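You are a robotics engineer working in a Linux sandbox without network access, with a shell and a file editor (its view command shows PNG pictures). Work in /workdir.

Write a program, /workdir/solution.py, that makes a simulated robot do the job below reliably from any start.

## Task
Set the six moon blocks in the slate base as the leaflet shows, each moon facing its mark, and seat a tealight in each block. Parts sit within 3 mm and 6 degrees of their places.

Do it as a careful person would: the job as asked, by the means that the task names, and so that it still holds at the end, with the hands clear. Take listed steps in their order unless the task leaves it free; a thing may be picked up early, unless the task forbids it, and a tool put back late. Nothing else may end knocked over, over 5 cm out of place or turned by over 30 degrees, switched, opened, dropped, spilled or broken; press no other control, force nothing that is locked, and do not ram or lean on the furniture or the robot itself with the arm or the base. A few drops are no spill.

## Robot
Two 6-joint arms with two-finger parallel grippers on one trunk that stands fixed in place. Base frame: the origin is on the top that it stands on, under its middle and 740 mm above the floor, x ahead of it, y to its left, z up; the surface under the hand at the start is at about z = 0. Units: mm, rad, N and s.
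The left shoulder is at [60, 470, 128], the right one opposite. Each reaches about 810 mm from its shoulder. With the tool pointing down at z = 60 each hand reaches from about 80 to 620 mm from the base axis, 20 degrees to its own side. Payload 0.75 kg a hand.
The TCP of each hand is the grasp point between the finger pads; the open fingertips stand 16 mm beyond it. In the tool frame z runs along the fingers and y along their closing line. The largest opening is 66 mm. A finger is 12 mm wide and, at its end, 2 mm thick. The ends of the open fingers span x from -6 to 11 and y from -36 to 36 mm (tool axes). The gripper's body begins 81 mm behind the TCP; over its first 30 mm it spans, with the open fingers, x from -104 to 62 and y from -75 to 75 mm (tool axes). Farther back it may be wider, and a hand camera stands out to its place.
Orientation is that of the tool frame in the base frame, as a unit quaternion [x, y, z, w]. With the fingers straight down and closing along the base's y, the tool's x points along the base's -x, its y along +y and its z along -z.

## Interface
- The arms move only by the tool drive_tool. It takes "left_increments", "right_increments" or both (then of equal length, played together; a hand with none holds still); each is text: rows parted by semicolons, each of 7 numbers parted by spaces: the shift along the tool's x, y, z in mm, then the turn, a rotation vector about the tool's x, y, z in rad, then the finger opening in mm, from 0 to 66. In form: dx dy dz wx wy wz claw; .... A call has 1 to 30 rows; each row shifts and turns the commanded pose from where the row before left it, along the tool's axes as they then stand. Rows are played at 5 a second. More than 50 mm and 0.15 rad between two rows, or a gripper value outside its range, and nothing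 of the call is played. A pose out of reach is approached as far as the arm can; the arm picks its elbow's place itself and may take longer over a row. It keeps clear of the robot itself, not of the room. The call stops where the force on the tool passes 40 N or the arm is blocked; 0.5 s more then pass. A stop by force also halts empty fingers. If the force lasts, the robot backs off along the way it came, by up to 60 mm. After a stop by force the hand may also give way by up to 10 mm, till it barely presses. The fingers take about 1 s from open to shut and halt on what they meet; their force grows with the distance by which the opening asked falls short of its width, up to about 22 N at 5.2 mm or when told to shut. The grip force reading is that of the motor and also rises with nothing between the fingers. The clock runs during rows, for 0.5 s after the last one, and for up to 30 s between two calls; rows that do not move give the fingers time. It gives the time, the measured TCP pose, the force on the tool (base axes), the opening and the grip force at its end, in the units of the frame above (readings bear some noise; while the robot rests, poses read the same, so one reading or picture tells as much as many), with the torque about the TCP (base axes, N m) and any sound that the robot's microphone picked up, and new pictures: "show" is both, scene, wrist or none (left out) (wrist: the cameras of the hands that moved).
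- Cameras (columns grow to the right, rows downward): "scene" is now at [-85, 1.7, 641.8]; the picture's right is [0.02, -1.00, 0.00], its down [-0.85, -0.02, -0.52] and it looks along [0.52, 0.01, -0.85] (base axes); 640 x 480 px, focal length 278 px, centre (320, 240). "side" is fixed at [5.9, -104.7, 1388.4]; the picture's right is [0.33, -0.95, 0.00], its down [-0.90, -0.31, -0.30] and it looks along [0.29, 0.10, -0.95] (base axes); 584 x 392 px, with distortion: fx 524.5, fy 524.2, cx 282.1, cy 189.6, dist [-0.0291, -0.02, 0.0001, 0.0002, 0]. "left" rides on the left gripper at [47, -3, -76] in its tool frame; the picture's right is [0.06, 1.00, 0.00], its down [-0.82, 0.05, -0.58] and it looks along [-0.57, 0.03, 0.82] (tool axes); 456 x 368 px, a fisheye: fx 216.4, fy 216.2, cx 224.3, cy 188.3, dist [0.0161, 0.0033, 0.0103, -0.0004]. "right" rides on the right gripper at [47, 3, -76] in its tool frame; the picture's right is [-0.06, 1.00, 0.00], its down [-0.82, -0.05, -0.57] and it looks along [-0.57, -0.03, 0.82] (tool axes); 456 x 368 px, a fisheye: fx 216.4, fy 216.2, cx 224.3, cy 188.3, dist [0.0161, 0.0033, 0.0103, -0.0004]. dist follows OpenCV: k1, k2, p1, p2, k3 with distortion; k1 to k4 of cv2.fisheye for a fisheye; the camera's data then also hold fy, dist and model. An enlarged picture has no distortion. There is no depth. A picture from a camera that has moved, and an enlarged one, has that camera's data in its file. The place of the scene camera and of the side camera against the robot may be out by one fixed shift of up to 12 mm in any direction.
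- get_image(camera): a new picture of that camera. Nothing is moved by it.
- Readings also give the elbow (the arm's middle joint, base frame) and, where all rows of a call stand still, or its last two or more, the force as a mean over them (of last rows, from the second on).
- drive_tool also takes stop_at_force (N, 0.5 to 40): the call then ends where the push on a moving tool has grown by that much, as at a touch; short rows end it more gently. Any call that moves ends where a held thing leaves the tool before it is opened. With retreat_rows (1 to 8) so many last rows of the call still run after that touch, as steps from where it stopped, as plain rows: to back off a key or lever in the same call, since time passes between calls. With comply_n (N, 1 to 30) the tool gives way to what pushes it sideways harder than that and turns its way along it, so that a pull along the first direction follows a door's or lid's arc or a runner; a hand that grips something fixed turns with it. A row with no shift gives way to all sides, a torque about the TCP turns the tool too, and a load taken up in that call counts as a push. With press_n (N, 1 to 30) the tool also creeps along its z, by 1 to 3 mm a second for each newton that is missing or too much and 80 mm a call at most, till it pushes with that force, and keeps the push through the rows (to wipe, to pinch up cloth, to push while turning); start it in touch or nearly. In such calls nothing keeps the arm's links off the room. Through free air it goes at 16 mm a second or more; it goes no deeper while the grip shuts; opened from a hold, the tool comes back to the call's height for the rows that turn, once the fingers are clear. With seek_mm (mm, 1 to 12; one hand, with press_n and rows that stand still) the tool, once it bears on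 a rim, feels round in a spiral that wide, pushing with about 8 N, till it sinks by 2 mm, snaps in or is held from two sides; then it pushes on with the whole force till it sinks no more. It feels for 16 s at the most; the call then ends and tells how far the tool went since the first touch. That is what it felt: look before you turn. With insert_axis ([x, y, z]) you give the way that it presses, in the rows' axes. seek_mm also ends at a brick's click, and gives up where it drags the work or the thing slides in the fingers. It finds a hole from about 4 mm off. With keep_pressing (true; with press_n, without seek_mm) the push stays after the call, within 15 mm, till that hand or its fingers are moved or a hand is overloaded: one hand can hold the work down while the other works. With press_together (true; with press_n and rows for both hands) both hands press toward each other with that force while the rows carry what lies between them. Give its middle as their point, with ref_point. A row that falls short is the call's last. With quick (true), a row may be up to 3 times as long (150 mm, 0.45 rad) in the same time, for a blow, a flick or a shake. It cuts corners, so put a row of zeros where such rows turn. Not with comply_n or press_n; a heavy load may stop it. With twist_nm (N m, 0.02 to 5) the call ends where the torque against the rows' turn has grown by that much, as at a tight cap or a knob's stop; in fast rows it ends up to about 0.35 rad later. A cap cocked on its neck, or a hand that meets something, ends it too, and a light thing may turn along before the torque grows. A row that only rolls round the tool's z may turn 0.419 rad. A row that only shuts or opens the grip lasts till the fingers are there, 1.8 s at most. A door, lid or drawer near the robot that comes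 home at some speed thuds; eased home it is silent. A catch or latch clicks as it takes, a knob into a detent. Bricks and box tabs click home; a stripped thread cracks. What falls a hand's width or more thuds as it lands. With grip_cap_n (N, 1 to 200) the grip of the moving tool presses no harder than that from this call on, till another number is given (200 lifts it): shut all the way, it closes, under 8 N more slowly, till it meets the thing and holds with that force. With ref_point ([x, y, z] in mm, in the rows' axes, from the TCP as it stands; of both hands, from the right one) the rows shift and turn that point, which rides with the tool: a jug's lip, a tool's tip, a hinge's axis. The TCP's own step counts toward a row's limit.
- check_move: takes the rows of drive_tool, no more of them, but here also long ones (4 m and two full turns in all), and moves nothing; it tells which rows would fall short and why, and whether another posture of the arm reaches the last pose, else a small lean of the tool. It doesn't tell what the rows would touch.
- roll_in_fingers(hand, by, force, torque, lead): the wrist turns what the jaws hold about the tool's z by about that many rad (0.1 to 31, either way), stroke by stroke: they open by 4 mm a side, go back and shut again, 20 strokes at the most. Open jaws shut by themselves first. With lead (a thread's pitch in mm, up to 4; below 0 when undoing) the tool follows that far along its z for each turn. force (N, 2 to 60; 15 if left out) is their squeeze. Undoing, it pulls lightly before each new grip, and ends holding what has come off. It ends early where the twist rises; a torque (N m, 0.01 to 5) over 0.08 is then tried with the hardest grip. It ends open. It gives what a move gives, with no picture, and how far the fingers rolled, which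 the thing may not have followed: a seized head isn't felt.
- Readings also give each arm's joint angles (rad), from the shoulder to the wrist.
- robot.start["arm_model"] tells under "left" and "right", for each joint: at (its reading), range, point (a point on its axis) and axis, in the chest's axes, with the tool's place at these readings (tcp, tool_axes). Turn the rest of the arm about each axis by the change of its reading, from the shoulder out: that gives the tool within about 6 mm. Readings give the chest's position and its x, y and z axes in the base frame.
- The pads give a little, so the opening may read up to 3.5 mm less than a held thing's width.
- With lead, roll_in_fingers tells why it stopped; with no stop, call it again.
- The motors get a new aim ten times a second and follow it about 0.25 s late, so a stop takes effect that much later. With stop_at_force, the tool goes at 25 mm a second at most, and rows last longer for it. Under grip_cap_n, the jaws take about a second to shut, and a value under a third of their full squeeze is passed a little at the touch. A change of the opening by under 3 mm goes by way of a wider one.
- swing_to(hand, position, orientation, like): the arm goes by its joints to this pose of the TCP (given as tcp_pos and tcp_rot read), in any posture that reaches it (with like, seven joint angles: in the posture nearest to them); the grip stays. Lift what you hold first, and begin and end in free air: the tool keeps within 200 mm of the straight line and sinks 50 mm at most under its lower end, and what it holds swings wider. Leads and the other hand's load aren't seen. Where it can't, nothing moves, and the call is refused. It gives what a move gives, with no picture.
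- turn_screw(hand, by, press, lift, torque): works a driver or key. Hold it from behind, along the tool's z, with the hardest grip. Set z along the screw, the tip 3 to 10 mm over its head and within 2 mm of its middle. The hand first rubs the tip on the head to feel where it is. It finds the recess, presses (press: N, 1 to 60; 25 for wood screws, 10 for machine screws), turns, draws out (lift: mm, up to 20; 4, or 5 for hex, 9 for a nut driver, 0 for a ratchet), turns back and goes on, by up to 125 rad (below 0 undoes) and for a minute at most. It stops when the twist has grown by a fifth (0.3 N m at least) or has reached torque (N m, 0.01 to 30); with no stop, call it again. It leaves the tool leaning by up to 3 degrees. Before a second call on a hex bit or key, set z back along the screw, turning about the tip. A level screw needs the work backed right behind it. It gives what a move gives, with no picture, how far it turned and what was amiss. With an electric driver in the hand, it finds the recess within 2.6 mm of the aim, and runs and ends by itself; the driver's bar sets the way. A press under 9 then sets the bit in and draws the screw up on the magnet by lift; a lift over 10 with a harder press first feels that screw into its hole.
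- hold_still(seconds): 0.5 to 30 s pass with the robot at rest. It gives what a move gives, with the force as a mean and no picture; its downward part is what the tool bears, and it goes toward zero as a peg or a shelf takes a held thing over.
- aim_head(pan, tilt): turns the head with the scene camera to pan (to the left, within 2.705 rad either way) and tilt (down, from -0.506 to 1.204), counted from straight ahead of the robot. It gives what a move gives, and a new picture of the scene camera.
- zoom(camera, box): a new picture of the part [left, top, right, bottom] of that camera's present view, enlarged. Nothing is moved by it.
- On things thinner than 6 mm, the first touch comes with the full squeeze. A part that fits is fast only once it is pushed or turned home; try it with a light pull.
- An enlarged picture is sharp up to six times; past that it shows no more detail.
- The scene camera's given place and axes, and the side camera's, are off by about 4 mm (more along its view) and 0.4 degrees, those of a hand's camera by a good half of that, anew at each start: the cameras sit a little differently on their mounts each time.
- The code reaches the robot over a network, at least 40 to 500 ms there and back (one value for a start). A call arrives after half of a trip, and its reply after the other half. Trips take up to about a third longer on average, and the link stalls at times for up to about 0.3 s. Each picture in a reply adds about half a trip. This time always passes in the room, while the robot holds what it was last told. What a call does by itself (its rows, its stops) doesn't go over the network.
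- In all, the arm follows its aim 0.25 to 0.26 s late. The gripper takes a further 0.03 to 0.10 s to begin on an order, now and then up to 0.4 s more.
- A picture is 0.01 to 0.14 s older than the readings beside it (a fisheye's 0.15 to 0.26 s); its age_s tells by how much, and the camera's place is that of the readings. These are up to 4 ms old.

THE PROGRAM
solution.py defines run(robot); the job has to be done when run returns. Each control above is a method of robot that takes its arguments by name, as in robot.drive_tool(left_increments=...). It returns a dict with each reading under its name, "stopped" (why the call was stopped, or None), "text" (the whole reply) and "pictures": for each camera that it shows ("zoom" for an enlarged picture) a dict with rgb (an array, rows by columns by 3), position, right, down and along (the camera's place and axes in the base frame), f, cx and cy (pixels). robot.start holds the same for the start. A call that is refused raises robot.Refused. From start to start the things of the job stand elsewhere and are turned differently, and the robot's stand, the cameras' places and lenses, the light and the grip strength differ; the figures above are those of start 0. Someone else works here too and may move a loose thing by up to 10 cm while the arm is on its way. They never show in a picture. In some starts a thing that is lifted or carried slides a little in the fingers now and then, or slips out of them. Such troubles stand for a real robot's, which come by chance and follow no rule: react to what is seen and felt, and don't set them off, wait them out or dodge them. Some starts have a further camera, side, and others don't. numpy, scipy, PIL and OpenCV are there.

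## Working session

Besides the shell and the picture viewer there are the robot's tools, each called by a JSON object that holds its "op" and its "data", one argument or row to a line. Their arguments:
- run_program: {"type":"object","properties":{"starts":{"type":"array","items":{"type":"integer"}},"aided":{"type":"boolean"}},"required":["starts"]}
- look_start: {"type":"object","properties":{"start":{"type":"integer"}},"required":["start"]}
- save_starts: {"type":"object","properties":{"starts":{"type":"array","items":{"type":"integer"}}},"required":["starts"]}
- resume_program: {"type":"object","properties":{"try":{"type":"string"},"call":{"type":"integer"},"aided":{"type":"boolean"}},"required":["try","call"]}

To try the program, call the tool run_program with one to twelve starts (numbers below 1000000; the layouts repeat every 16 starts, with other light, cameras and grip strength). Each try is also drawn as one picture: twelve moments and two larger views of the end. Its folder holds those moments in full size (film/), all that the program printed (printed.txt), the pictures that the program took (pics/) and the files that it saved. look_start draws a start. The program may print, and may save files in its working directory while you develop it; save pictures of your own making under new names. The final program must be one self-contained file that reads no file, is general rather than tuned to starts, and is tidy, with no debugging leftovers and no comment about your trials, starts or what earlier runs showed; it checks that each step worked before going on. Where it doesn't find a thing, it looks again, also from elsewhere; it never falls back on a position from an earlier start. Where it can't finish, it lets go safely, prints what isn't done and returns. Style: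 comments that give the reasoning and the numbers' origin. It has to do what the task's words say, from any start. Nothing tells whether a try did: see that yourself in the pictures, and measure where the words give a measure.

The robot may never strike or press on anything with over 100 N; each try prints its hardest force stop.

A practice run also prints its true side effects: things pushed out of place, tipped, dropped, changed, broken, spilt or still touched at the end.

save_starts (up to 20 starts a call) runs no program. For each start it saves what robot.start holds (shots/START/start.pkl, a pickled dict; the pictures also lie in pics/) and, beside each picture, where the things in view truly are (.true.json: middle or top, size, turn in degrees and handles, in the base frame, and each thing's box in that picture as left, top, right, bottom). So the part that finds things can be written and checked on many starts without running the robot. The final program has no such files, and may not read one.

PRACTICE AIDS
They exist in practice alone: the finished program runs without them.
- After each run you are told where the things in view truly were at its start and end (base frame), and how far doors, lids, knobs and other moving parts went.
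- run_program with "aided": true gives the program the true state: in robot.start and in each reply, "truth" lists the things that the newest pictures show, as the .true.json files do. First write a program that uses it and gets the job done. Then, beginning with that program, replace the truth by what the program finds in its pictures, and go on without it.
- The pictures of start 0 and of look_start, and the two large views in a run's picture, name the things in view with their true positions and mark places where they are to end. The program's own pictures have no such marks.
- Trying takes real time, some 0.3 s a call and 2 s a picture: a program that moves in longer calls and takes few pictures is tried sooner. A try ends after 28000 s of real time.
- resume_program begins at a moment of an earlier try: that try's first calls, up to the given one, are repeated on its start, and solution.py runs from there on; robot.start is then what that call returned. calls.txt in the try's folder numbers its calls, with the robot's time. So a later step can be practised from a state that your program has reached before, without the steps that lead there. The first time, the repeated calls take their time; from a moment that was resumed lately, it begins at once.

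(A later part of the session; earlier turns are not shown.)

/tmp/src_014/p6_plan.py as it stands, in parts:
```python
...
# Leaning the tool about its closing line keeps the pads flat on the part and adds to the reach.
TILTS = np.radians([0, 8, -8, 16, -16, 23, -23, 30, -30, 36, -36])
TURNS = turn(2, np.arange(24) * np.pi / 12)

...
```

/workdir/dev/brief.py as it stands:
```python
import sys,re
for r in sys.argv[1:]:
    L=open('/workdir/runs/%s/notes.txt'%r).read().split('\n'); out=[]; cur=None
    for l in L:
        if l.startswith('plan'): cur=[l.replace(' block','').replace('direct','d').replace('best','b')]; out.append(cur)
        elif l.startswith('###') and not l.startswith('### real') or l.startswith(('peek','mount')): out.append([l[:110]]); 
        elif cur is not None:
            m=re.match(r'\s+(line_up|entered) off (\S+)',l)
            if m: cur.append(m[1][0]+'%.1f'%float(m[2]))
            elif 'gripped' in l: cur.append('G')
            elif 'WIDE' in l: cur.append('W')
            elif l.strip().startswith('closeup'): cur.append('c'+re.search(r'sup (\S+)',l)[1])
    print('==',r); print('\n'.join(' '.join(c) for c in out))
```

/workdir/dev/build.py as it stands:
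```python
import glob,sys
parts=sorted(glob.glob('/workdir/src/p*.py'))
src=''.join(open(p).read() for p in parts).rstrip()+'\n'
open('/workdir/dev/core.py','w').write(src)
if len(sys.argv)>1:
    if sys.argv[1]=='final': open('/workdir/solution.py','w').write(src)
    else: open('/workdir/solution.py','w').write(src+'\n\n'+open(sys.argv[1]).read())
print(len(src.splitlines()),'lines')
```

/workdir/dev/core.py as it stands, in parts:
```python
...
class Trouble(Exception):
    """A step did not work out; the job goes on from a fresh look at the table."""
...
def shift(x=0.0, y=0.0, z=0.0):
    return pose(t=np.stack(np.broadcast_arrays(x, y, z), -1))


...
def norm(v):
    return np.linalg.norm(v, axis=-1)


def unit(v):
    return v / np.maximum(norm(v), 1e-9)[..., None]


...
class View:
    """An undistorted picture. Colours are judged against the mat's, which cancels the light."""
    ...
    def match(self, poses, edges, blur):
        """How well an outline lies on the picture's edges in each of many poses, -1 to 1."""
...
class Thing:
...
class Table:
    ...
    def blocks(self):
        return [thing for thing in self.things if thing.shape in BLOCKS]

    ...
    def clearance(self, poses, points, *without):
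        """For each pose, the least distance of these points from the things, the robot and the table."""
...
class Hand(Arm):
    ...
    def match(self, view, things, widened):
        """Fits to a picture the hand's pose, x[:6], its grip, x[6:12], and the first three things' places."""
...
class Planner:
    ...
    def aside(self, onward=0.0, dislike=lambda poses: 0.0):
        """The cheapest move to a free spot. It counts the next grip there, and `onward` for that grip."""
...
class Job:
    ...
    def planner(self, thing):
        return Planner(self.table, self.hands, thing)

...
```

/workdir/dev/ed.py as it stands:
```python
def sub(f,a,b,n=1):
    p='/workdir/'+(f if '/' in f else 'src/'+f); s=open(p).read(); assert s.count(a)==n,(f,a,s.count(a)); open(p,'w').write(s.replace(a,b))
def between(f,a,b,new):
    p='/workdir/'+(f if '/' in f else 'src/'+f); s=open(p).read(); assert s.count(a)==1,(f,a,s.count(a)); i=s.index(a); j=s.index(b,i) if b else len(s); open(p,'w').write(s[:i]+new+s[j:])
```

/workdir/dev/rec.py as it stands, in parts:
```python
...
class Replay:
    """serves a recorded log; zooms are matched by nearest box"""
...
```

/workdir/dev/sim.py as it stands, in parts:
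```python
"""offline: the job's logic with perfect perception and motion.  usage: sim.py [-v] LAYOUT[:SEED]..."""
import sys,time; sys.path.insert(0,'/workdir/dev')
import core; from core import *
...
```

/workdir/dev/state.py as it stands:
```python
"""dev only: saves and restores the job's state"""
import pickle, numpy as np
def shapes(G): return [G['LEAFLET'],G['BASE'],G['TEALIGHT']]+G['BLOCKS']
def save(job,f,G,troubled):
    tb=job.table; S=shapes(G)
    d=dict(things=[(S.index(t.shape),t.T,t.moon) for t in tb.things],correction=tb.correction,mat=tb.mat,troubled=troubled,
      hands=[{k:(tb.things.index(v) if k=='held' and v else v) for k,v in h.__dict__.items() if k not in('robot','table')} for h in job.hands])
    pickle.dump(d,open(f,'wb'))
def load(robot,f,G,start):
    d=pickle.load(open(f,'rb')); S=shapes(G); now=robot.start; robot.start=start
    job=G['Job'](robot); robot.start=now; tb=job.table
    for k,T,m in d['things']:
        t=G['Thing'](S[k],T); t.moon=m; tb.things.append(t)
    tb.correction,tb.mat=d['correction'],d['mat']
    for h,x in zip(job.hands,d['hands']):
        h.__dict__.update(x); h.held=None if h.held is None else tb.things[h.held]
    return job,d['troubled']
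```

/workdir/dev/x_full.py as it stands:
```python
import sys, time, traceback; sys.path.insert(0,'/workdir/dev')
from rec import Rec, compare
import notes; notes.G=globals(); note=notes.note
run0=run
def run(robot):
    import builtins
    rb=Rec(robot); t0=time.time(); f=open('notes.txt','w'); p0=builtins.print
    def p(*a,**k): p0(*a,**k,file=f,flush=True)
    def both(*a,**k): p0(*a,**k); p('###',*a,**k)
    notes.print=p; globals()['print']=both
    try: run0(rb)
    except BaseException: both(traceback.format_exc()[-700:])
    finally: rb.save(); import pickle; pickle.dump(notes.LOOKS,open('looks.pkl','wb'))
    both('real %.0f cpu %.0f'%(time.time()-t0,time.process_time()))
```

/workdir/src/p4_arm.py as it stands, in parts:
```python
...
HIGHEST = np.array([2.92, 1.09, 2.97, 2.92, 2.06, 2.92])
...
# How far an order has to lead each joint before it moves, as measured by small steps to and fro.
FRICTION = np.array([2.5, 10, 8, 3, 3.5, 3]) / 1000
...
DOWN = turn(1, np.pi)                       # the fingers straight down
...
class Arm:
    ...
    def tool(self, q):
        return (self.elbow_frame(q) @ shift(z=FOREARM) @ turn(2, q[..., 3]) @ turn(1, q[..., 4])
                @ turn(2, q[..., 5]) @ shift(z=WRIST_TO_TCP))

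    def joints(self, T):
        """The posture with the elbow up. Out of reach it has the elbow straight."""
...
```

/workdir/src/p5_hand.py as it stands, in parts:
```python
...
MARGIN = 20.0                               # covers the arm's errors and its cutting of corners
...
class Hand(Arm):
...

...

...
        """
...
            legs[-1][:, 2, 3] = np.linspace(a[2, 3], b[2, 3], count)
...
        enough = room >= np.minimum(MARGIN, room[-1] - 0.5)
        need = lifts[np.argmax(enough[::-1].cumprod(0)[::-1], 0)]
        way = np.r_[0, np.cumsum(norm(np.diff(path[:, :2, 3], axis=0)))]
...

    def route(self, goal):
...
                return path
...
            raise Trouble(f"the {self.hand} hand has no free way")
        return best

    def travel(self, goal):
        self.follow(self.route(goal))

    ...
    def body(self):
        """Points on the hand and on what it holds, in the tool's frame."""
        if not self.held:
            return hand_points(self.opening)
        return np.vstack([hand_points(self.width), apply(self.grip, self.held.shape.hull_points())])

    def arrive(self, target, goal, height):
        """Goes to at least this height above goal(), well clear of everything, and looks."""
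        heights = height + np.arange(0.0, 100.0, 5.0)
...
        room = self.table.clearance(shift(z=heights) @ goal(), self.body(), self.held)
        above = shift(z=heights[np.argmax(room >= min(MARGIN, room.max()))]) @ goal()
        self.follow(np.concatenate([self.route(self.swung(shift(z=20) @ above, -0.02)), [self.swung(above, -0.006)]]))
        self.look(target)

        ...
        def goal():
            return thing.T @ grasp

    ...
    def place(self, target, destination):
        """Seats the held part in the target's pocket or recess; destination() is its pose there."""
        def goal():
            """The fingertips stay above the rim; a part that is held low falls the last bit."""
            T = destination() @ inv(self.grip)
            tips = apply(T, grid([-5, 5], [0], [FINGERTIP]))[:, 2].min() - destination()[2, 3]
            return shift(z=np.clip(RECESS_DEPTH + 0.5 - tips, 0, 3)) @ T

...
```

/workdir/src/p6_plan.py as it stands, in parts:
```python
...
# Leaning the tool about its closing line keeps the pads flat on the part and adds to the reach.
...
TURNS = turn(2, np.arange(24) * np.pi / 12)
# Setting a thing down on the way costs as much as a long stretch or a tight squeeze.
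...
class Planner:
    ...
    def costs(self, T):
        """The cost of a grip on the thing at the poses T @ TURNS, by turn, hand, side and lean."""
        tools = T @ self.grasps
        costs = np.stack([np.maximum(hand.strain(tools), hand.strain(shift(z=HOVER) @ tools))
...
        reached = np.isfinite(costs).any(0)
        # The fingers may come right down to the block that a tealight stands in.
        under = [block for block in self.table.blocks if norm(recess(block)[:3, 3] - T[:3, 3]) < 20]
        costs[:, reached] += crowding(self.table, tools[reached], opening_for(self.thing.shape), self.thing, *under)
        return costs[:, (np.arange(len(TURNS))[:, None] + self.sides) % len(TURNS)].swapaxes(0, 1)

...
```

```bash
cd /workdir; export OMP_NUM_THREADS=1; cat > /tmp/e.py <<'EOF'
import sys; sys.path.insert(0,'/workdir/dev')
from ed import *
between('p5_hand.py','    def route(self, goal):','    def travel',r'''    def arc(self, stops):
        """A path through these poses, by the joints so as to stay in reach, and just over what is in the way.

        It also gives the room that this path has to spare; that is negative if the margin isn't kept.
        """
        postures, legs = self.joints(stops), []
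        for a, b, p, q in zip(stops, stops[1:], postures, postures[1:]):
            count = int(norm(a[:3, 3] - b[:3, 3]) / 15 + np.abs(p - q).max() / 0.12) + 2
            legs.append(self.tool(np.linspace(p, q, count)))
            legs[-1][:, 2, 3] = np.linspace(a[2, 3], b[2, 3], count)
        path, lifts = np.concatenate(legs), np.arange(0.0, 200.0, 10.0)
        room = self.table.clearance(shift(z=lifts)[:, None] @ path, self.body(), self.held)
        enough = room >= np.minimum(MARGIN, room[-1] - 0.5)
        need = lifts[np.argmax(enough[::-1].cumprod(0)[::-1], 0)]
        way = np.r_[0, np.cumsum(norm(np.diff(path[:, :2, 3], axis=0)))]
        path = shift(z=(need - np.maximum(np.abs(way - way[:, None]) - 15, 0)).max(1)) @ path
        spare = room[-1].min() - min(MARGIN, room[-1, [0, -1]].min() - 1)
        stretched = self.joints(path)[:, 2].min() < min(STRETCHED, postures[:, 2].min() - 0.05)
        return np.concatenate([path, stops[-1:]]), -np.inf if stretched else spare

    def route(self, goal):
        """To get round the pole or the leaflet, the arm draws in toward its shoulder or its parking place."""
        ends = np.array([self.T, goal])
        out = ends[:, :2, 3] - self.shoulder[:2]
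        detours = [shift(*(-unit(out) * np.clip(norm(out) - 260, 0, pull)[:, None]).T) @ ends for pull in (0, 60, 120, 200)]
        detours.append([shift(*self.parking[:2, 3], ends[:, 2, 3].max()) @ DOWN])
        best, most = None, -MARGIN / 2
        for detour in detours:
            path, spare = self.arc(np.array([ends[0], *detour, goal]))
            if spare >= 0:
                return path
            if spare > most:
                best, most = path, spare
        if best is None:
            raise Trouble(f"the {self.hand} hand has no free way")
        return best

''')
sub('p5_hand.py','''        heights = height + np.arange(0.0, 100.0, 5.0)
''','''        heights = height + np.arange(0.0, 100.0, 5.0)
        heights = heights[:max(1, np.sum(self.joints(shift(z=heights + 20) @ goal())[:, 2] > STRETCHED))]
''')
sub('p4_arm.py','''# How far an order has''','''STRETCHED = 0.5                             # in passing, the elbow may open this far
# How far an order has''')
sub('p6_plan.py','''TILTS = np.radians([0, 8, -8, 16, -16, 23, -23, 30, -30, 36, -36])
''','''# Past 36 degrees a part's weight works hard against the grip, so that is a last resort.
TILTS = np.radians([0, 8, -8, 16, -16, 23, -23, 30, -30, 36, -36, 44, -44, 52, -52])
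LEANING = (TILTS / np.radians(35)) ** 2 + np.maximum(np.degrees(np.abs(TILTS)) - 36, 0) / 2
''')
sub('p6_plan.py',"for hand in self.hands]) + (TILTS / np.radians(35)) ** 2","for hand in self.hands]) + LEANING")
EOF
python3 /tmp/e.py; python3 dev/build.py;  (python3 dev/sim.py 0 3:100 3:101 15:101 7:101 $(for i in $(seq 0 15); do echo $i:102; done) > /tmp/s1.txt 2>&1 &  python3 dev/sim.py $(for i in $(seq 0 15); do echo $i:103; done) 4:104 4:105 5:104 5:105 > /tmp/s2.txt 2>&1; wait); cat /tmp/s1.txt /tmp/s2.txt | grep -vE "OK moves 1[2-6] room-making 0.*\[\]" | cut -c1-220; cat /tmp/s1.txt /tmp/s2.txt | wc -l
```

```text
1646 lines
7:102 OK moves 17 room-making 0 peeks 11 room 0.5 rows 2111 14s []
6:103 OK moves 18 room-making 0 peeks 3 room 0.5 rows 1692 16s ['no hand can move the nearly full moon block as needed']
41
```

```bash
cd /workdir; export OMP_NUM_THREADS=1; python3 dev/sim.py -v 6:103 | sed 's/plan //; s/ block//; s/ moon//' | head -16; ls runs/014_start3 | grep -v "look\|state"; python3 dev/build.py dev/x_full.py
```

```text
6:103 OK moves 18 room-making 0 peeks 3 room 0.5 rows 1692 14s ['no hand can move the nearly full as needed']
thin crescent [ 133. -270.]  6.5 right via [ 150. -140.] tilt 0
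thin crescent [ 150. -140.]  1.5 left final tilt 23
wide crescent [342. 348.]  1.0 left final tilt 23
half [ 273. -390.]  2.1 right final tilt 30
gibbous [185.  70.]  0.1 left final tilt 8
nearly full [ 641. -199.]  inf left final tilt 0
no hand can move the nearly full as needed
nearly full [ 641. -199.]  inf left final tilt 0
no hand can move the nearly full as needed
nearly full [ 641. -199.]  inf left final tilt 0
no hand can move the nearly full as needed
nearly full [ 641. -199.]  inf left final tilt 0
no hand can move the nearly full as needed
nearly full [ 665. -236.]  8.2 right via [210.  60.] tilt 36
nearly full [210.  60.]  0.4 right final tilt 16
calls.txt
film
film.png
log.pkl
notes.txt
pics
printed.txt
solution.py
1646 lines
```

{"op": "run_program", "data": {
  "starts": [0,2,4,5,9,10,11,12,13,14,15,23],
  "aided": true
}}

```text
start 0: the simulator could not run this start; take another

start 2: the simulator could not run this start; take another

start 4: the simulator could not run this start; take another

start 5: the simulator could not run this start; take another

start 9: the simulator could not run this start; take another

start 10: the program ran to its end; ended at 828 s after 290 calls; force stops 0; side effects: none; picture: runs/015_start10/film.png
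truly, at the start (base frame, mm): slate base middle [289.0, 75.0, 8.0], turned -85.0 degrees; thin crescent moon block middle [166.0, 102.0, 23.0], turned -81.0 degrees; wide crescent moon block middle [156.0, 314.0, 26.0], turned 55.0 degrees; half moon block middle [333.0, -221.0, 29.0], turned 47.0 degrees; gibbous moon block middle [260.0, 447.0, 32.0], turned 26.0 degrees; nearly full moon block middle [218.0, -181.0, 35.0], turned 127.0 degrees; full moon block middle [353.0, 403.0, 38.0], turned -52.0 degrees; unlit tealight middle [156.0, 230.0, 9.0], turned -112.0 degrees; unlit tealight middle [62.0, 194.0, 9.0], turned 46.0 degrees; unlit tealight middle [316.0, 323.0, 9.0], turned -81.0 degrees; unlit tealight middle [75.0, 264.0, 9.0], turned 57.0 degrees; unlit tealight middle [146.0, -78.0, 9.0], turned -69.0 degrees; unlit tealight middle [318.0, -312.0, 9.0], turned 53.0 degrees; leaflet middle [517.0, 124.0, 133.0], turned -88.0 degrees
truly, at the end (base frame, mm): slate base middle [289.0, 75.0, 8.0], turned -85.0 degrees; thin crescent moon block middle [281.0, 236.0, 31.0], turned -85.0 degrees; wide crescent moon block middle [288.0, 172.0, 34.0], turned -85.0 degrees; half moon block middle [293.0, 108.0, 37.0], turned -85.0 degrees; gibbous moon block middle [299.0, 44.0, 40.0], turned -86.0 degrees; nearly full moon block middle [305.0, -20.0, 43.0], turned -85.0 degrees; full moon block middle [310.0, -83.0, 46.0], turned -85.0 degrees; unlit tealight middle [288.0, 172.0, 60.0], turned 100.0 degrees; unlit tealight middle [282.0, 236.0, 54.0], turned 49.0 degrees; unlit tealight middle [294.0, 107.0, 66.0], turned 104.0 degrees; unlit tealight middle [299.0, 44.0, 72.0], turned -69.0 degrees; unlit tealight middle [310.0, -83.0, 84.0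], turned -16.0 degrees; unlit tealight middle [305.0, -20.0, 78.0], turned -77.0 degrees; cracked pane middle [345.0, -670.0, 12.0], turned -90.0 degrees; new pane middle [110.0, -700.0, 12.0], turned -70.0 degrees; tent spire middle [195.0, 800.0, 34.0], turned -90.0 degrees
the tealight is no longer where it was
the tealight has slipped in the fingers
All six blocks are set, each with its tealight.
real 2344 cpu 271

start 11: the program ran to its end; ended at 1086 s after 352 calls; force stops 0; side effects: none; picture: runs/015_start11/film.png
truly, at the start (base frame, mm): slate base middle [278.0, 70.0, 8.0], turned -90.0 degrees; thin crescent moon block middle [269.0, -293.0, 23.0], turned 67.0 degrees; wide crescent moon block middle [164.0, 339.0, 26.0], turned 52.0 degrees; half moon block middle [332.0, -379.0, 29.0], turned -111.0 degrees; gibbous moon block middle [166.0, 247.0, 32.0], turned 142.0 degrees; nearly full moon block middle [421.0, -226.0, 35.0], turned -136.0 degrees; full moon block middle [445.0, 354.0, 38.0], turned 88.0 degrees; unlit tealight middle [89.0, 7.0, 9.0], turned -126.0 degrees; unlit tealight middle [-22.0, 91.0, 9.0], turned 111.0 degrees; unlit tealight middle [364.0, 129.0, 9.0], turned -69.0 degrees; unlit tealight middle [142.0, -196.0, 9.0], turned -47.0 degrees; unlit tealight middle [173.0, 111.0, 9.0], turned -76.0 degrees; unlit tealight middle [171.0, -70.0, 9.0], turned -65.0 degrees; leaflet middle [516.0, 61.0, 133.0], turned -89.0 degrees
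truly, at the end (base frame, mm): slate base middle [278.0, 70.0, 8.0], turned -90.0 degrees; thin crescent moon block middle [285.0, 230.0, 31.0], turned -90.0 degrees; wide crescent moon block middle [285.0, 167.0, 34.0], turned -90.0 degrees; half moon block middle [284.0, 102.0, 37.0], turned -90.0 degrees; gibbous moon block middle [285.0, 39.0, 40.0], turned -90.0 degrees; nearly full moon block middle [285.0, -26.0, 43.0], turned -90.0 degrees; full moon block middle [285.0, -89.0, 46.0], turned -90.0 degrees; unlit tealight middle [285.0, 38.0, 72.0], turned -68.0 degrees; unlit tealight middle [286.0, 167.0, 60.0], turned 66.0 degrees; unlit tealight middle [284.0, 230.0, 54.0], turned 51.0 degrees; unlit tealight middle [285.0, -89.0, 84.0], turned -135.0 degrees; unlit tealight middle [284.0, 102.0, 66.0], turned -145.0 degrees; unlit tealight middle [285.0, -25.0, 78.0], turned -21.0 degrees; cracked pane middle [345.0, -670.0, 12.0], turned -90.0 degrees; new pane middle [110.0, -700.0, 12.0], turned -70.0 degrees
the left arm fell short: out of reach
the right arm fell short: stopped in row 9 (right hand): the held thing left the tool; the commanded pose is now the measured one
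All six blocks are set, each with its tealight.
real 2948 cpu 287

start 12: the simulator could not run this start; take another

start 13: the program ran to its end; ended at 840 s after 282 calls; force stops 0; side effects: none; picture: runs/015_start13/film.png
truly, at the start (base frame, mm): slate base middle [428.0, 20.0, 8.0], turned -90.0 degrees; thin crescent moon block middle [119.0, -66.0, 23.0], turned -16.0 degrees; wide crescent moon block middle [346.0, 422.0, 26.0], turned 2.0 degrees; half moon block middle [510.0, -287.0, 29.0], turned 134.0 degrees; gibbous moon block middle [176.0, 201.0, 32.0], turned 120.0 degrees; nearly full moon block middle [264.0, -281.0, 35.0], turned 7.0 degrees; full moon block middle [500.0, 379.0, 38.0], turned -89.0 degrees; unlit tealight middle [302.0, 25.0, 9.0], turned 21.0 degrees; unlit tealight middle [354.0, 301.0, 9.0], turned -152.0 degrees; unlit tealight middle [221.0, 53.0, 9.0], turned -141.0 degrees; unlit tealight middle [202.0, -88.0, 9.0], turned -105.0 degrees; unlit tealight middle [297.0, -72.0, 9.0], turned 48.0 degrees; unlit tealight middle [520.0, -207.0, 9.0], turned 100.0 degrees; leaflet middle [625.0, 51.0, 133.0], turned -97.0 degrees
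truly, at the end (base frame, mm): slate base middle [428.0, 20.0, 8.0], turned -90.0 degrees; thin crescent moon block middle [435.0, 181.0, 31.0], turned -90.0 degrees; wide crescent moon block middle [435.0, 117.0, 34.0], turned -90.0 degrees; half moon block middle [436.0, 53.0, 37.0], turned -90.0 degrees; gibbous moon block middle [436.0, -11.0, 40.0], turned -90.0 degrees; nearly full moon block middle [435.0, -75.0, 43.0], turned -90.0 degrees; full moon block middle [436.0, -139.0, 46.0], turned -90.0 degrees; unlit tealight middle [435.0, 117.0, 60.0], turned -38.0 degrees; unlit tealight middle [435.0, 53.0, 66.0], turned -67.0 degrees; unlit tealight middle [435.0, 181.0, 54.0], turned 89.0 degrees; unlit tealight middle [436.0, -139.0, 84.0], turned -24.0 degrees; unlit tealight middle [435.0, -10.0, 72.0], turned 30.0 degrees; unlit tealight middle [435.0, -75.0, 78.0], turned 84.0 degrees; top dome middle [265.0, 750.0, 23.0], turned -90.0 degrees; tent spire middle [345.0, 750.0, 34.0], turned -90.0 degrees; new pane middle [260.0, -750.0, 12.0], turned -70.0 degrees
All six blocks are set, each with its tealight.
real 2592 cpu 257

start 14: the program did not end by itself; ended at 40 s after 27 calls; force stops 0; side effects: none; picture: runs/015_start14/film.png
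truly, at the start (base frame, mm): slate base middle [308.0, -77.0, 8.0], turned -89.0 degrees; thin crescent moon block middle [233.0, -454.0, 23.0], turned 57.0 degrees; wide crescent moon block middle [235.0, 380.0, 26.0], turned -2.0 degrees; half moon block middle [51.0, -120.0, 29.0], turned -96.0 degrees; gibbous moon block middle [400.0, 269.0, 32.0], turned -14.0 degrees; nearly full moon block middle [488.0, -220.0, 35.0], turned 49.0 degrees; full moon block middle [142.0, 127.0, 38.0], turned 61.0 degrees; unlit tealight middle [323.0, 203.0, 9.0], turned 80.0 degrees; unlit tealight middle [387.0, 168.0, 9.0], turned -139.0 degrees; unlit tealight middle [180.0, 33.0, 9.0], turned 100.0 degrees; unlit tealight middle [212.0, -212.0, 9.0], turned 175.0 degrees; unlit tealight middle [274.0, -332.0, 9.0], turned 62.0 degrees; unlit tealight middle [120.0, -262.0, 9.0], turned -16.0 degrees; leaflet middle [563.0, 79.0, 133.0], turned -90.0 degrees
truly, at the end (base frame, mm): slate base middle [308.0, -77.0, 8.0], turned -89.0 degrees; thin crescent moon block middle [233.0, -454.0, 23.0], turned 57.0 degrees; wide crescent moon block middle [235.0, 380.0, 26.0], turned -2.0 degrees; half moon block middle [51.0, -120.0, 29.0], turned -96.0 degrees; gibbous moon block middle [400.0, 269.0, 32.0], turned -14.0 degrees; nearly full moon block middle [488.0, -220.0, 35.0], turned 49.0 degrees; full moon block middle [142.0, 127.0, 38.0], turned 61.0 degrees; unlit tealight middle [323.0, 203.0, 9.0], turned 80.0 degrees; unlit tealight middle [387.0, 168.0, 9.0], turned -139.0 degrees; unlit tealight middle [180.0, 33.0, 9.0], turned 100.0 degrees; unlit tealight middle [212.0, -212.0, 9.0], turned 175.0 degrees; unlit tealight middle [274.0, -332.0, 9.0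], turned 62.0 degrees; unlit tealight middle [120.0, -262.0, 9.0], turned -16.0 degrees; tent spire middle [245.0, 700.0, 34.0], turned -90.0 degrees; top dome middle [165.0, 700.0, 23.0], turned -90.0 degrees; large dome middle [165.0, 775.0, 30.0], turned -90.0 degrees

start 15: the program did not end by itself; ended at 57 s after 19 calls; force stops 0; side effects: none; picture: runs/015_start15/film.png
truly, at the start (base frame, mm): slate base middle [360.0, -32.0, 8.0], turned -90.0 degrees; thin crescent moon block middle [91.0, -87.0, 23.0], turned 89.0 degrees; wide crescent moon block middle [329.0, 431.0, 26.0], turned -56.0 degrees; half moon block middle [458.0, -263.0, 29.0], turned 90.0 degrees; gibbous moon block middle [115.0, 64.0, 32.0], turned 42.0 degrees; nearly full moon block middle [180.0, -319.0, 35.0], turned -156.0 degrees; full moon block middle [509.0, 279.0, 38.0], turned 142.0 degrees; unlit tealight middle [264.0, 101.0, 9.0], turned -165.0 degrees; unlit tealight middle [477.0, -86.0, 9.0], turned -108.0 degrees; unlit tealight middle [230.0, 224.0, 9.0], turned -113.0 degrees; unlit tealight middle [302.0, -368.0, 9.0], turned 33.0 degrees; unlit tealight middle [210.0, 6.0, 9.0], turned -120.0 degrees; unlit tealight middle [212.0, -177.0, 9.0], turned -51.0 degrees; leaflet middle [627.0, -63.0, 133.0], turned -91.0 degrees
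truly, at the end (base frame, mm): slate base middle [360.0, -32.0, 8.0], turned -90.0 degrees; thin crescent moon block middle [91.0, -87.0, 23.0], turned 89.0 degrees; wide crescent moon block middle [329.0, 431.0, 26.0], turned -56.0 degrees; half moon block middle [458.0, -263.0, 29.0], turned 90.0 degrees; gibbous moon block middle [115.0, 64.0, 32.0], turned 42.0 degrees; nearly full moon block middle [180.0, -319.0, 35.0], turned -156.0 degrees; full moon block middle [509.0, 279.0, 38.0], turned 142.0 degrees; unlit tealight middle [264.0, 101.0, 9.0], turned -165.0 degrees; unlit tealight middle [477.0, -86.0, 9.0], turned -108.0 degrees; unlit tealight middle [230.0, 224.0, 9.0], turned -113.0 degrees; unlit tealight middle [302.0, -368.0, 9.0], turned 33.0 degrees; unlit tealight middle [210.0, 6.0, 9.0], turned -120.0 degrees; unlit tealight middle [212.0, -177.0, 9.0], turned -51.0 degrees; tent spire middle [295.0, 700.0, 34.0], turned -90.0 degrees; top dome middle [215.0, 700.0, 23.0], turned -90.0 degrees; large dome middle [215.0, 775.0, 30.0], turned -90.0 degrees

start 23: the simulator could not run this start; take another
```

```bash
cd /workdir; for r in 0 2 4 5 9 12 23; do echo "== $r: $(ls runs/015_start$r | wc -l) files; $(ls -la --time-style=full-iso -t runs/015_start$r | sed -n 2,3p | awk '{print $7,$9}' | tr '\n' ' ')"; tail -2 runs/015_start$r/notes.txt | cut -c1-150; done; ls -la --time-style=full-iso runs/015_start1[0134]/{solution.py,notes.txt,log.pkl} | awk '{print $5,$7,$9}'
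```

```text
== 0: 5 files; 21:51:43.585647615 .link 21:45:03.588086047 pics 
-- call 0 t 0.0 missing ['slate base', 'thin crescent block', 'wide crescent block', 'half moon block', 'gibbous moon block', 'nearly full moon block'
== 2: 7 files; 22:06:01.188086047 .link 21:59:15.795318992 notes.txt 
  L1 t91.5 l at [353. 188. 165.] dT [ 4.1 -2.4 -0.3 -0.6  0.8 -1.3] sup 346/349   
-- call 23 t 91.5 missing []
== 4: 9 files; 21:44:57.760086047 .link 21:44:57.708086047 pics 
  L2 t41.5 l at [192. 177. 153.] dT [-1.   3.7 -1.  -0.2 -0.2  0.1] sup 613/638   
-- call 23 t 41.5 missing []
== 5: 5 files; 21:59:18.140086047 .link 21:59:18.128086047 pics 
-- call 0 t 0.0 missing ['slate base', 'thin crescent block', 'wide crescent block', 'half moon block', 'gibbous moon block', 'nearly full moon block'
== 9: 5 files; 21:51:42.936194314 .link 21:45:01.280086047 pics 
-- call 0 t 0.0 missing ['slate base', 'thin crescent block', 'wide crescent block', 'half moon block', 'gibbous moon block', 'nearly full moon block'
== 12: 5 files; 21:59:18.792086047 .link 21:59:18.756086047 pics 
-- call 0 t 0.0 missing ['slate base', 'thin crescent block', 'wide crescent block', 'half moon block', 'gibbous moon block', 'nearly full moon block'
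== 23: 15 files; 22:06:01.196086047 .link 21:59:13.616086047 notes.txt 
-- call 33 t 89.0 missing []
plan thin crescent block [ 146. -262.]  5.1 right via [130.   0.] tilt 0
105620358 22:24:00.248086047 runs/015_start10/log.pkl
20605 22:24:00.253120813 runs/015_start10/notes.txt
81092 21:40:33.172086047 runs/015_start10/solution.py
123563779 22:28:35.184086047 runs/015_start11/log.pkl
24992 22:28:35.188086047 runs/015_start11/notes.txt
81092 21:39:25.542880077 runs/015_start11/solution.py
102823929 22:23:49.000086047 runs/015_start13/log.pkl
22100 22:23:49.008086047 runs/015_start13/notes.txt
81092 21:40:31.136206247 runs/015_start13/solution.py
551 21:40:38.128388294 runs/015_start14/notes.txt
81092 21:39:24.486791624 runs/015_start14/solution.py
```

```bash
cd /workdir; python3 dev/build.py; cat > dev/t_mem.py <<'EOF'
import sys,pickle,time,tracemalloc,resource; sys.path.insert(0,'/workdir/dev')
print('rss at start',resource.getrusage(0).ru_maxrss//1024)
import core; from core import *
print('rss after import',resource.getrusage(0).ru_maxrss//1024)
from rec import *
import state
core.note=lambda *a:None
run=sys.argv[1]; log=pickle.load(open('/workdir/runs/%s/log.pkl'%run,'rb'))
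print({n:o['pictures'][list(o['pictures'])[0]]['rgb'].shape for n,a,o in log if o.get('pictures') for n in [n+a.get('camera','')]})
Ls=pickle.load(open(f'/workdir/runs/{run}/looks.pkl','rb'))
rb=Replay(log,loose=True); job=Job(rb); tb=job.table
def meas(name,f):
    t=time.process_time(); f(); t=time.process_time()-t; print(name,'%.1fs'%t,end=' ')
def mem(name,f):
    tracemalloc.reset_peak(); a=tracemalloc.get_traced_memory()[0]; t=time.process_time(); f(); b,p=tracemalloc.get_traced_memory(); print(name,'kept %d peak %d MB, %.1fs'%((b-a)/1e6,(p-a)/1e6,time.process_time()-t))
tracemalloc.start()
mem('first_survey',tb.first_survey)
S=state.shapes(vars(core)); h=job.hands[0]
for l in (Ls[0],Ls[12]):
    h=job.hands[l['hand']=='right']; h.motors=h.joints(l['guess']); h.mount=l['mount']; h.width=l['width']; h.grip=l['grip']; h.held=l['held'] and Thing(S[l['held']],np.eye(4)); h.lessons=[(h.motors,np.zeros(6))]*2
    view=View(log[l['call']][2]['pictures']['zoom'],l['mat']); th=[Thing(S[k],T) for k,T in l['things']]
    mem('match',lambda:h.match(view,th,False)); mem('match wide',lambda:h.match(view,th,True))
h.held=None
mem('route',lambda:h.route(h.parking))
mem('plan',lambda:job.planner(tb.blocks[0]).aside())
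mem('walled',job.walled_in)
EOF
python3 dev/t_mem.py 015_start10; python3 dev/brief.py 015_start10 015_start11 015_start13
```

```text
1646 lines
rss at start 12
rss after import 90
{'start': (480, 640, 3), 'aim_head': (480, 640, 3), 'get_imagescene': (480, 640, 3), 'zoomscene': (480, 640, 3), 'zoomleft': (456, 456, 3), 'zoomright': (456, 456, 3)}
first_survey kept 40 peak 616 MB, 13.6s
match kept 24 peak 59 MB, 1.4s
match wide kept 0 peak 249 MB, 1.9s
match kept 24 peak 58 MB, 1.6s
match wide kept 0 peak 244 MB, 3.1s
route kept 0 peak 7 MB, 0.1s
plan kept 0 peak 4 MB, 0.2s
walled kept 0 peak 4 MB, 0.6s
== 015_start10
mount {'x': array([-3.04,  1.79,  3.71])}
mount {'x': array([-1.39,  0.57, -2.46])}
plan thin crescent [155. 101.]  0.1 left final tilt 0 l1.4 G l1.1 e0.6 c1.0
plan wide crescent [146. 313.]  0.4 left final tilt 16 l0.6 G l1.0 e0.4 c1.0
peek {'moon': array([ 1.  , -0.06, -1.  , -1.  ])}
plan half moon [ 322. -223.]  1.6 right final tilt 30 l0.6 G l1.0 e0.5 c1.0
plan gibbous moon [250. 446.]  0.0 left final tilt 0 l0.7 G l0.6 e0.1 c1.0
plan nearly full moon [ 207. -182.]  0.1 right final tilt 8 l1.0 G l1.4 e0.3 c1.0
plan full moon [344. 401.]  1.3 left final tilt 23 l0.4 G l1.6 e1.1 c1.0
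plan tealight [ 52. 194.]  0.0 left final tilt 0 l0.8 G l1.1 e0.1 c1.0
plan tealight [ 65. 264.]  0.0 left final tilt 0 W c0.12
### the tealight is no longer where it was
plan tealight [146. 230.]  0.0 left final tilt 0 l0.3 G l1.0 e0.4 c0.95
plan tealight [306. 322.]  0.0 left final tilt 0 l1.3 G W W l1.4 W e3.7 e0.7 c1.0
plan tealight [112. 291.]  0.0 left final tilt 0 l0.6 G l0.5 e0.1 c1.0
plan tealight [ 306. -314.]  0.1 right final tilt 8 l0.9 G W
### the tealight has slipped in the fingers
plan tealight [150.  62.]  0.1 right final tilt 8 l1.8 l0.3 G l0.6 e-1.1 c0.98
plan tealight [135. -79.]  0.0 right final tilt 0 l2.0 l0.2 G l1.6 l1.9 l1.3 e-0.3 c0.98
### All six blocks are set, each with its tealight.
== 015_start11
mount {'x': array([-4.82,  1.32,  5.41])}
mount {'x': array([-2.02, -1.62,  3.22])}
peek {'moon': array([ 0.  ,  1.  , -0.34, -0.78])}
plan thin crescent [ 274. -300.]  5.1 right via [170.   0.] tilt 0 l0.9 G c0.98
plan thin crescent [169.  -2.]  0.1 left final tilt 0 l3.1 l1.0 G l3.1 l3.4 l2.5 l0.6 e0.4 c1.0
plan wide crescent [171. 333.]  1.5 left final tilt 8 l0.9
### the left arm fell short: out of reach
plan wide crescent [171. 333.]  1.8 left final tilt 16 l2.9 l1.6 G l1.1 e0.3 c1.0
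plan half moon [ 338. -386.]  1.5 right final tilt 23 l0.4 G
### the right arm fell short: stopped in row 9 (right hand): the held thing left the tool; the commanded pose 
plan half moon [ 373. -361.]  1.5 right final tilt 23 l1.4 G l1.9 l1.0 e6.5 e-0.0 c1.0
plan gibbous moon [173. 241.]  0.0 left final tilt 0 l0.5 G l1.9 l1.1 e0.0 c0.99
plan nearly full moon [ 428. -233.]  0.0 right final tilt 0 l1.2 G l0.6 e6.3 e0.1 c0.94
peek {'moon': array([ 1., -1., -1., -1.])}
plan full moon [453. 347.]  5.0 left via [170.   0.] tilt 0 l0.9 G c1.0
plan full moon [170.  -2.]  0.0 right final tilt 0 l2.7 l2.1 l0.5 G l3.0 l0.5 e0.9 c1.0
plan tealight [371. 123.]  0.0 left final tilt 0 l0.4 G l2.0 l2.8 l1.1 e0.1 c0.98
plan tealight [-16.  85.]  0.4 left final tilt 16 l1.6 l0.9 G l1.5 e-0.2 c1.0
plan tealight [180. 105.]  0.0 left final tilt 0 l1.8 l2.1 l3.0 l0.7 G l1.5 e-0.2 c0.98
plan tealight [95.  2.]  0.1 left final tilt 8 l3.8 l0.7 G l0.9 e-0.7 c1.0
plan tealight [177. -76.]  0.1 right final tilt 0 l0.4 G l1.8 l1.2 e-1.1 c1.0
plan tealight [ 148. -202.]  0.0 right final tilt 0 l0.6 G l1.6 e-0.3 c1.0
### All six blocks are set, each with its tealight.
== 015_start13
mount {'x': array([-4.57, -1.61, -0.87])}
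mount {'x': array([-7.63, -1.12,  6.09])}
peek {'moon': array([ 1., -1.,  0.,  0.])}
plan thin crescent [120. -67.]  0.3 left final tilt 8 l0.4 G l1.1 e0.5 c1.0
plan wide crescent [345. 423.]  0.1 left final tilt 8 l0.3 G l1.1 e0.5 c1.0
peek {'moon': array([-1.  ,  0.  , -0.95, -1.  ])}
plan half moon [ 513. -286.]  3.0 right final tilt 36 l0.5 G l0.9 e6.7 e6.4 e0.7 c1.0
plan gibbous moon [176. 201.]  1.9 left final tilt 30 l1.0 G l1.3 e0.6 c1.0
peek {'moon': array([ 1., -1., -1., -1.])}
plan nearly full moon [ 267. -282.]  0.5 right final tilt 16 l1.2 G l1.1 e0.0 c1.0
plan full moon [499. 381.]  5.1 left via [130.   0.] tilt 0 l0.7 G c1.0
plan full moon [130.  -1.]  0.1 right final tilt 0 l1.3 G l2.1 l1.1 e-0.1 c1.0
plan tealight [222.  52.]  0.0 left final tilt 0 l1.0 G l0.7 e0.5 c1.0
plan tealight [303.  24.]  0.1 left final tilt 8 l1.0 G l0.7 e0.9 c1.0
plan tealight [354. 301.]  0.5 left final tilt 16 l0.8 G l0.8 e-0.0 c1.0
plan tealight [300. -72.]  1.3 right final tilt 23 l0.6 G l0.3 e0.7 c1.0
plan tealight [ 523. -206.]  0.5 right final tilt 16 l0.8 G l1.0 e1.1 c1.0
plan tealight [204. -89.]  0.1 right final tilt 8 l0.7 G W l1.1 e3.4 e0.5 c1.0
### All six blocks are set, each with its tealight.
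```

```bash
cd /workdir; grep -B7 -A3 "out of reach\|left the tool" runs/015_start11/notes.txt | cut -c1-210; python3 - <<'EOF'
import pickle,numpy as np
log=pickle.load(open('runs/015_start11/log.pkl','rb'))
for i,(n,a,o) in enumerate(log):
    if n=='drive_tool' and (o['stopped'] or 'as far as' in o['text']):
        print(i,{k:(v[:300] if isinstance(v,str) else v) for k,v in a.items()}); print(o['text'][:520]); h='left' if 'left_increments' in a else 'right'; print(o[h+'_tcp_pos'],o[h+'_joint angles'],o[h+'_width'])
m=log[0][2]['arm_model']['left']; print(m['range'])
EOF
grep -A16 "plan tealight \[306. 322" runs/015_start10/notes.txt | cut -c1-190;  grep -A12 "plan tealight \[ 306. -314" runs/015_start10/notes.txt | cut -c1-190
```

```text
     entered off 0.42 [-0.08  0.14  0.42] [-0.4   0.52  0.3 ] sag [5.0, 4.0, 1.0, -0.0, -4.0, 7.0] F [1.0, -1.6, 12.2]
   closeup thin crescent block [293. 224.  31.] sup 1.0 [-0.61  0.48] 0.7
-- call 74 t 285.4 missing []
plan wide crescent block [171. 333.]  1.5 left final tilt 8
  L18 t296.2 l at [170. 330. 169.] dT [ 1.1  0.4  0.4 -0.1  0.1  0. ] sup 322/328 tgt 1.00 [-0.2 -0.1  0. ]  
  L19 t302.6 l at [170. 331.  76.] dT [ 0.2 -1.4  0.1  0.1 -0.   0.1] sup 213/219 tgt 1.00 [-0. -0.  0.]  
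     line_up off 0.92 [-1.11  0.5  32.32] [0.05 0.11 0.32] sag [5.0, 1.0, 2.0, -6.0, -7.0, 14.0] F [0.9, 0.8, 2.7]
### the left arm fell short: out of reach
-- call 79 t 307.5 missing []
plan wide crescent block [171. 333.]  1.8 left final tilt 16
  L20 t321.3 l at [169. 329. 117.] dT [ 0.5  0.3  0.1 -0.   0.4  0.1] sup 206/219 tgt 0.98 [-0. -0.  0.]  
--
   closeup wide crescent block [292. 160.  34.] sup 1.0 [ 0.28 -0.07] -0.1
-- call 103 t 373.4 missing []
plan half moon block [ 338. -386.]  1.5 right final tilt 23
  L26 t381.8 r at [ 331. -388.   99.] dT [ 5.2  0.7  2.  -0.3  1.1  0. ] sup 360/394 tgt 0.94 [-0.   0.   0.1]  
  L27 t387.0 r at [ 336. -392.   81.] dT [-0.1 -0.1  0.1 -0.   0.   0. ] sup 347/375 tgt 0.92 [-0.1 -0.   0.1]  
     line_up off 0.43 [ 0.43 -0.15 32.06] [ 0.12  0.05 -0.19] sag [8.0, -2.0, -12.0, -20.0, -2.0, 20.0] F [0.1, -0.9, 4.1]
    gripped w 50.9 grip err [ 3.33 -0.65 -0.79 -0.17  0.37  0.03]
### the right arm fell short: stopped in row 9 (right hand): the held thing left the tool; the commanded pose is now the measured one
-- call 110 t 398.3 missing []
plan half moon block [ 373. -361.]  1.5 right final tilt 23
  L28 t418.8 r at [ 367. -364.   98.] dT [ 2.4 -0.   2.1 -0.   0.2 -0.1] sup 118/118 tgt 1.00 [-0.1 -0.   0.1]  
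79 {'left_increments': '-0.10825 0.51470 1.42713 0.00008 -0.00011 0.00016 66.00000; -0.34513 0.52162 2.93438 0.00010 -0.00021 0.00032 66.00000; -0.74830 -0.12812 4.54288 0.00008 -0.00029 0.00046 66.00000; -0.74816 -0.13098 4.54057 0.00008 -0.00031 0.00047 66.00000; -0.74803 -0.13382 4.53813 0.00009 -0.00032 0.00047 66.0000'}
clock: 307.5
left_tcp_pos: [164.9, 335.3, 50.9]
left_tcp_rot: [0.894, 0.44, 0.075, -0.034]
left_contact_force: [-0.9, -0.7, 3.7]
left_moment: [0.16, 0.16, 0.06]
left_width: 65.9
left_grasp_force: 0.0
left_joint angles: [1.086, -0.391, 0.0, 2.606, -0.18, 0.998, -1.037]
left_elbow: [30.3, 519.7, 429.1]
left hand out of reach, approached as far as the arm can: row 7 (row 7: the arm would meet the robot's body; short by 3.0 mm and 0.0 rad)
right_tcp_pos: [264.4, -467.8, 302.1]
right_tcp_rot: [0.011, 1.0, -0.008, 0.023]
[164.9, 335.3, 50.9] [1.086, -0.391, 0.0, 2.606, -0.18, 0.998, -1.037] 65.9
110 {'right_increments': '-12.61862 -5.12188 -16.61431 0.02826 -0.01589 -0.01283 0.00000; -15.36065 -6.76247 8.15292 -0.02598 0.00634 -0.01142 0.00000; -26.10240 -8.55292 -9.23625 -0.00845 -0.00043 -0.01821 0.00000; -24.94842 -6.42634 -14.37638 -0.00616 0.00110 -0.01406 0.00000; -25.11916 -5.37882 -14.12355 -0.00581 0.00170 '}
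clock: 398.3
left_tcp_pos: [262.1, 480.0, 304.2]
left_tcp_rot: [-0.019, 1.0, 0.012, 0.008]
left_contact_force: [0.0, -0.3, 0.0]
left_moment: [-0.06, -0.17, 0.02]
left_width: 66.0
left_grasp_force: 0.1
left_joint angles: [-0.026, -0.49, 0.0, 1.78, -0.024, 1.838, 0.005]
left_elbow: [-29.5, 469.4, 422.6]
right_tcp_pos: [402.8, -273.6, 142.9]
right_tcp_rot: [-0.603, 0.775, 0.107, 0.154]
right_contact_force: [6.7, 1.7, 0.9]
right_moment: [-0.07, 0.15, 0.1]
right_width: 0.0
right_grasp_force: 16.9
right_joint angles: [0.
[402.8, -273.6, 142.9] [0.374, 0.007, 0.0, 1.901, 0.344, 1.019, -1.098] 0.0
[[-3.05433, 3.05433], [-1.81514, 1.22173], [0.0, 0.0], [0.03491, 3.10669], [-3.05433, 3.05433], [-1.8326, 2.19911], [-3.05433, 3.05433]]
plan tealight [306. 322.]  0.0 left final tilt 0
  L48 t575.6 l at [306. 319.  62.] dT [ 0.7  0.5 -0.   0.2  0.6 -0.4] sup 100/113 tgt 1.00 [-0.  -0.3 -0. ]  
  L49 t579.2 l at [306. 320.  43.] dT [ 0.1  0.2 -0.1  0.1 -0.4  0.2] sup 78/82 tgt 1.00 [-0. -0.  0.]  
     line_up off 1.32 [-0.22 -1.76 17.92] [ 0.12 -0.23  0.03] sag [-3.0, -6.0, -0.0, 5.0, 3.0, -7.0] F [-0.2, -0.9, 3.1]
    gripped w 36.7 grip err [ 1.1  -0.22 -1.31 -0.15  0.25 -0.13]
  L50 t592.2 l at [279. 105. 115.] dT [ 0.9  0.2  0.1 -0.2  0.2  0.1] sup 433/461 tgt 1.00 [ 0.1  0.  -0. ] held 0.56 [0.  0.3 5.4 0.  0.  0. ] tru-tcp [  5.   6. -23.]
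  L51 t592.2 l WIDE at [279. 105. 115.] dT [ 0.8  0.2  0.1 -0.2  0.2  0.1] sup 437/459 tgt 1.00 [ 0.1  0.  -0. ] held 0.82 [ 1.   0.1  3.6 -0.2  7.1  0. ] tru-tcp [  5.   6. -23.]
  L52 t598.9 l at [282. 108.  99.] dT [ 0.4  0.5  0.1 -0.1 -0.  -0.1] sup 391/419 tgt 0.94 [-0.  0.  0.] held 0.59 [-0.   0.2 -0.5  0.   0.   0. ] tru-tcp [  3.   3. -25.]
  L53 t598.9 l WIDE at [282. 108.  99.] dT [ 0.4  0.5  0.1 -0.1 -0.  -0.1] sup 391/417 tgt 0.92 [-0.1 -0.   0. ] held 0.68 [-0.2 -0.  -1.   0.3 -7.4 -0. ] tru-tcp [  3.   3. -25.]
     line_up off 1.45 [ 0.73 -0.75 14.75] [-7.26 -0.4  -0.07] sag [-1.0, -13.0, 1.0, -5.0, -1.0, -2.0] F [0.8, -1.7, 2.3]
  L54 t605.4 l at [282. 109.  89.] dT [-0.3  0.4  0.   0.1  0.1 -0. ] sup 377/416 tgt 0.88 [ 0.4 -0.4 -0.1] held 0.56 [ 0.1 -0.  -0.1  0.  -0.  -0. ] tru-tcp [  3.   3. -25.]
  L55 t605.4 l WIDE at [282. 109.  89.] dT [-0.3  0.4  0.   0.1  0.1 -0. ] sup 379/409 tgt 0.98 [ 0.4 -0.4 -0.1] held 0.68 [0.7 0.  0.6 0.  2.7 0. ] tru-tcp [  3.   3. -25.]
     entered off 3.70 [0.08 1.21 3.7 ] [-4.97 -0.12  0.02] sag [-1.0, -13.0, 1.0, -5.0, -1.0, -2.0] F [-0.5, 1.9, 9.1]
  L56 t611.0 l at [283. 108.  87.] dT [ 0.1  0.1 -0.2  0.   0.  -0.1] sup 379/414 tgt 0.90 [ 0.2 -0.2 -0.1] held 0.65 [ 0.   0.   1.4  0.  -0.  -0. ] tru-tcp [  2.   3. -24.]
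     entered off 0.72 [0.51 0.07 0.72] [-5.32 -0.37  0.08] sag [-1.0, -13.0, 1.0, -5.0, -1.0, -2.0] F [1.0, -1.6, 6.5]
   check slate base [279.  75.   8.] sup 0.77 [-0.02 -0.51] -0.0
   closeup tealight [283. 107.  67.] sup 1.0 [ 0.1  -0.59] 0.0
plan tealight [ 306. -314.]  0.1 right final tilt 8
  L62 t677.3 r at [ 307. -309.   64.] dT [ 0.9  0.8  2.2 -0.  -0.  -0.3] sup 90/92 tgt 1.00 [-0. -0. -0.]  
  L63 t681.6 r at [ 307. -311.   42.] dT [-0.1  0.6 -0.2  0.   0.   0. ] sup 73/73 tgt 1.00 [ 0.  -0.1 -0. ]  
     line_up off 0.93 [ 0.16  0.37 16.81] [-0.09  0.11 -0.3 ] sag [1.0, -3.0, 2.0, -8.0, 1.0, 2.0] F [0.7, 0.7, 3.7]
    gripped w 36.2 grip err [-0.2  -0.35 -1.15  0.05 -0.36  0.01]
  L64 t695.7 r at [298. -26. 127.] dT [ 0.3 -0.5 -0.6 -0.   0.5  0.2] sup 338/386 tgt 0.88 [-0.2 -0.   0.1] held 0.62 [-0.  -0.2  1.1 -0.   0.  -0. ] tru-tcp [  2.   1. -11.]
  L65 t699.6 r at [295. -24. 111.] dT [-0.1 -0.2  0.   0.1  0.1 -0. ] sup 326/374 tgt 0.94 [-0.  -0.2  0. ] held 0.53 [ 0.   0.4 -1.9  0.  -0.   0. ] tru-tcp [  1.   1. -11.]
  L66 t699.6 r WIDE at [295. -24. 111.] dT [-0.1 -0.2  0.   0.1  0.1 -0. ] sup 325/373 tgt 0.97 [-0.1 -0.2  0. ] held 0.50 [ 1.7  0.9 -3.3  0.1  7.9 -0. ] tru-tcp [  1.   1. -11.]
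### the tealight has slipped in the fingers
-- call 237 t 699.6 missing []
  L67 t705.8 r at [155.  58.  50.] dT [ 3.   0.4 -1.4  0.4 -0.1 -0. ] sup 116/117  held 0.97 [ 0.   0.3  0.3  0.  -0.   0. ] tru-tcp [ 0.  1. -9.]
plan tealight [150.  62.]  0.1 right final tilt 8
  L68 t731.1 r at [146.  61.  63.] dT [-1.7  0.6 -1.8  0.2 -0.3 -0. ] sup 214/224 tgt 1.00 [-0.1 -0.2 -0. ]  
```

```bash
cd /workdir; python3 - <<'EOF'
import cv2,numpy as np
ims=[cv2.resize(cv2.imread('runs/015_start10/look%03d.jpg'%n)[110:370,100:360],None,fx=1.6,fy=1.6,interpolation=cv2.INTER_CUBIC) for n in (50,52,54,64,65,67)]
cv2.imwrite('/tmp/m.png',np.vstack([np.hstack(ims[:3]),np.hstack(ims[3:])]))
EOF
```

```text
(no output)
```

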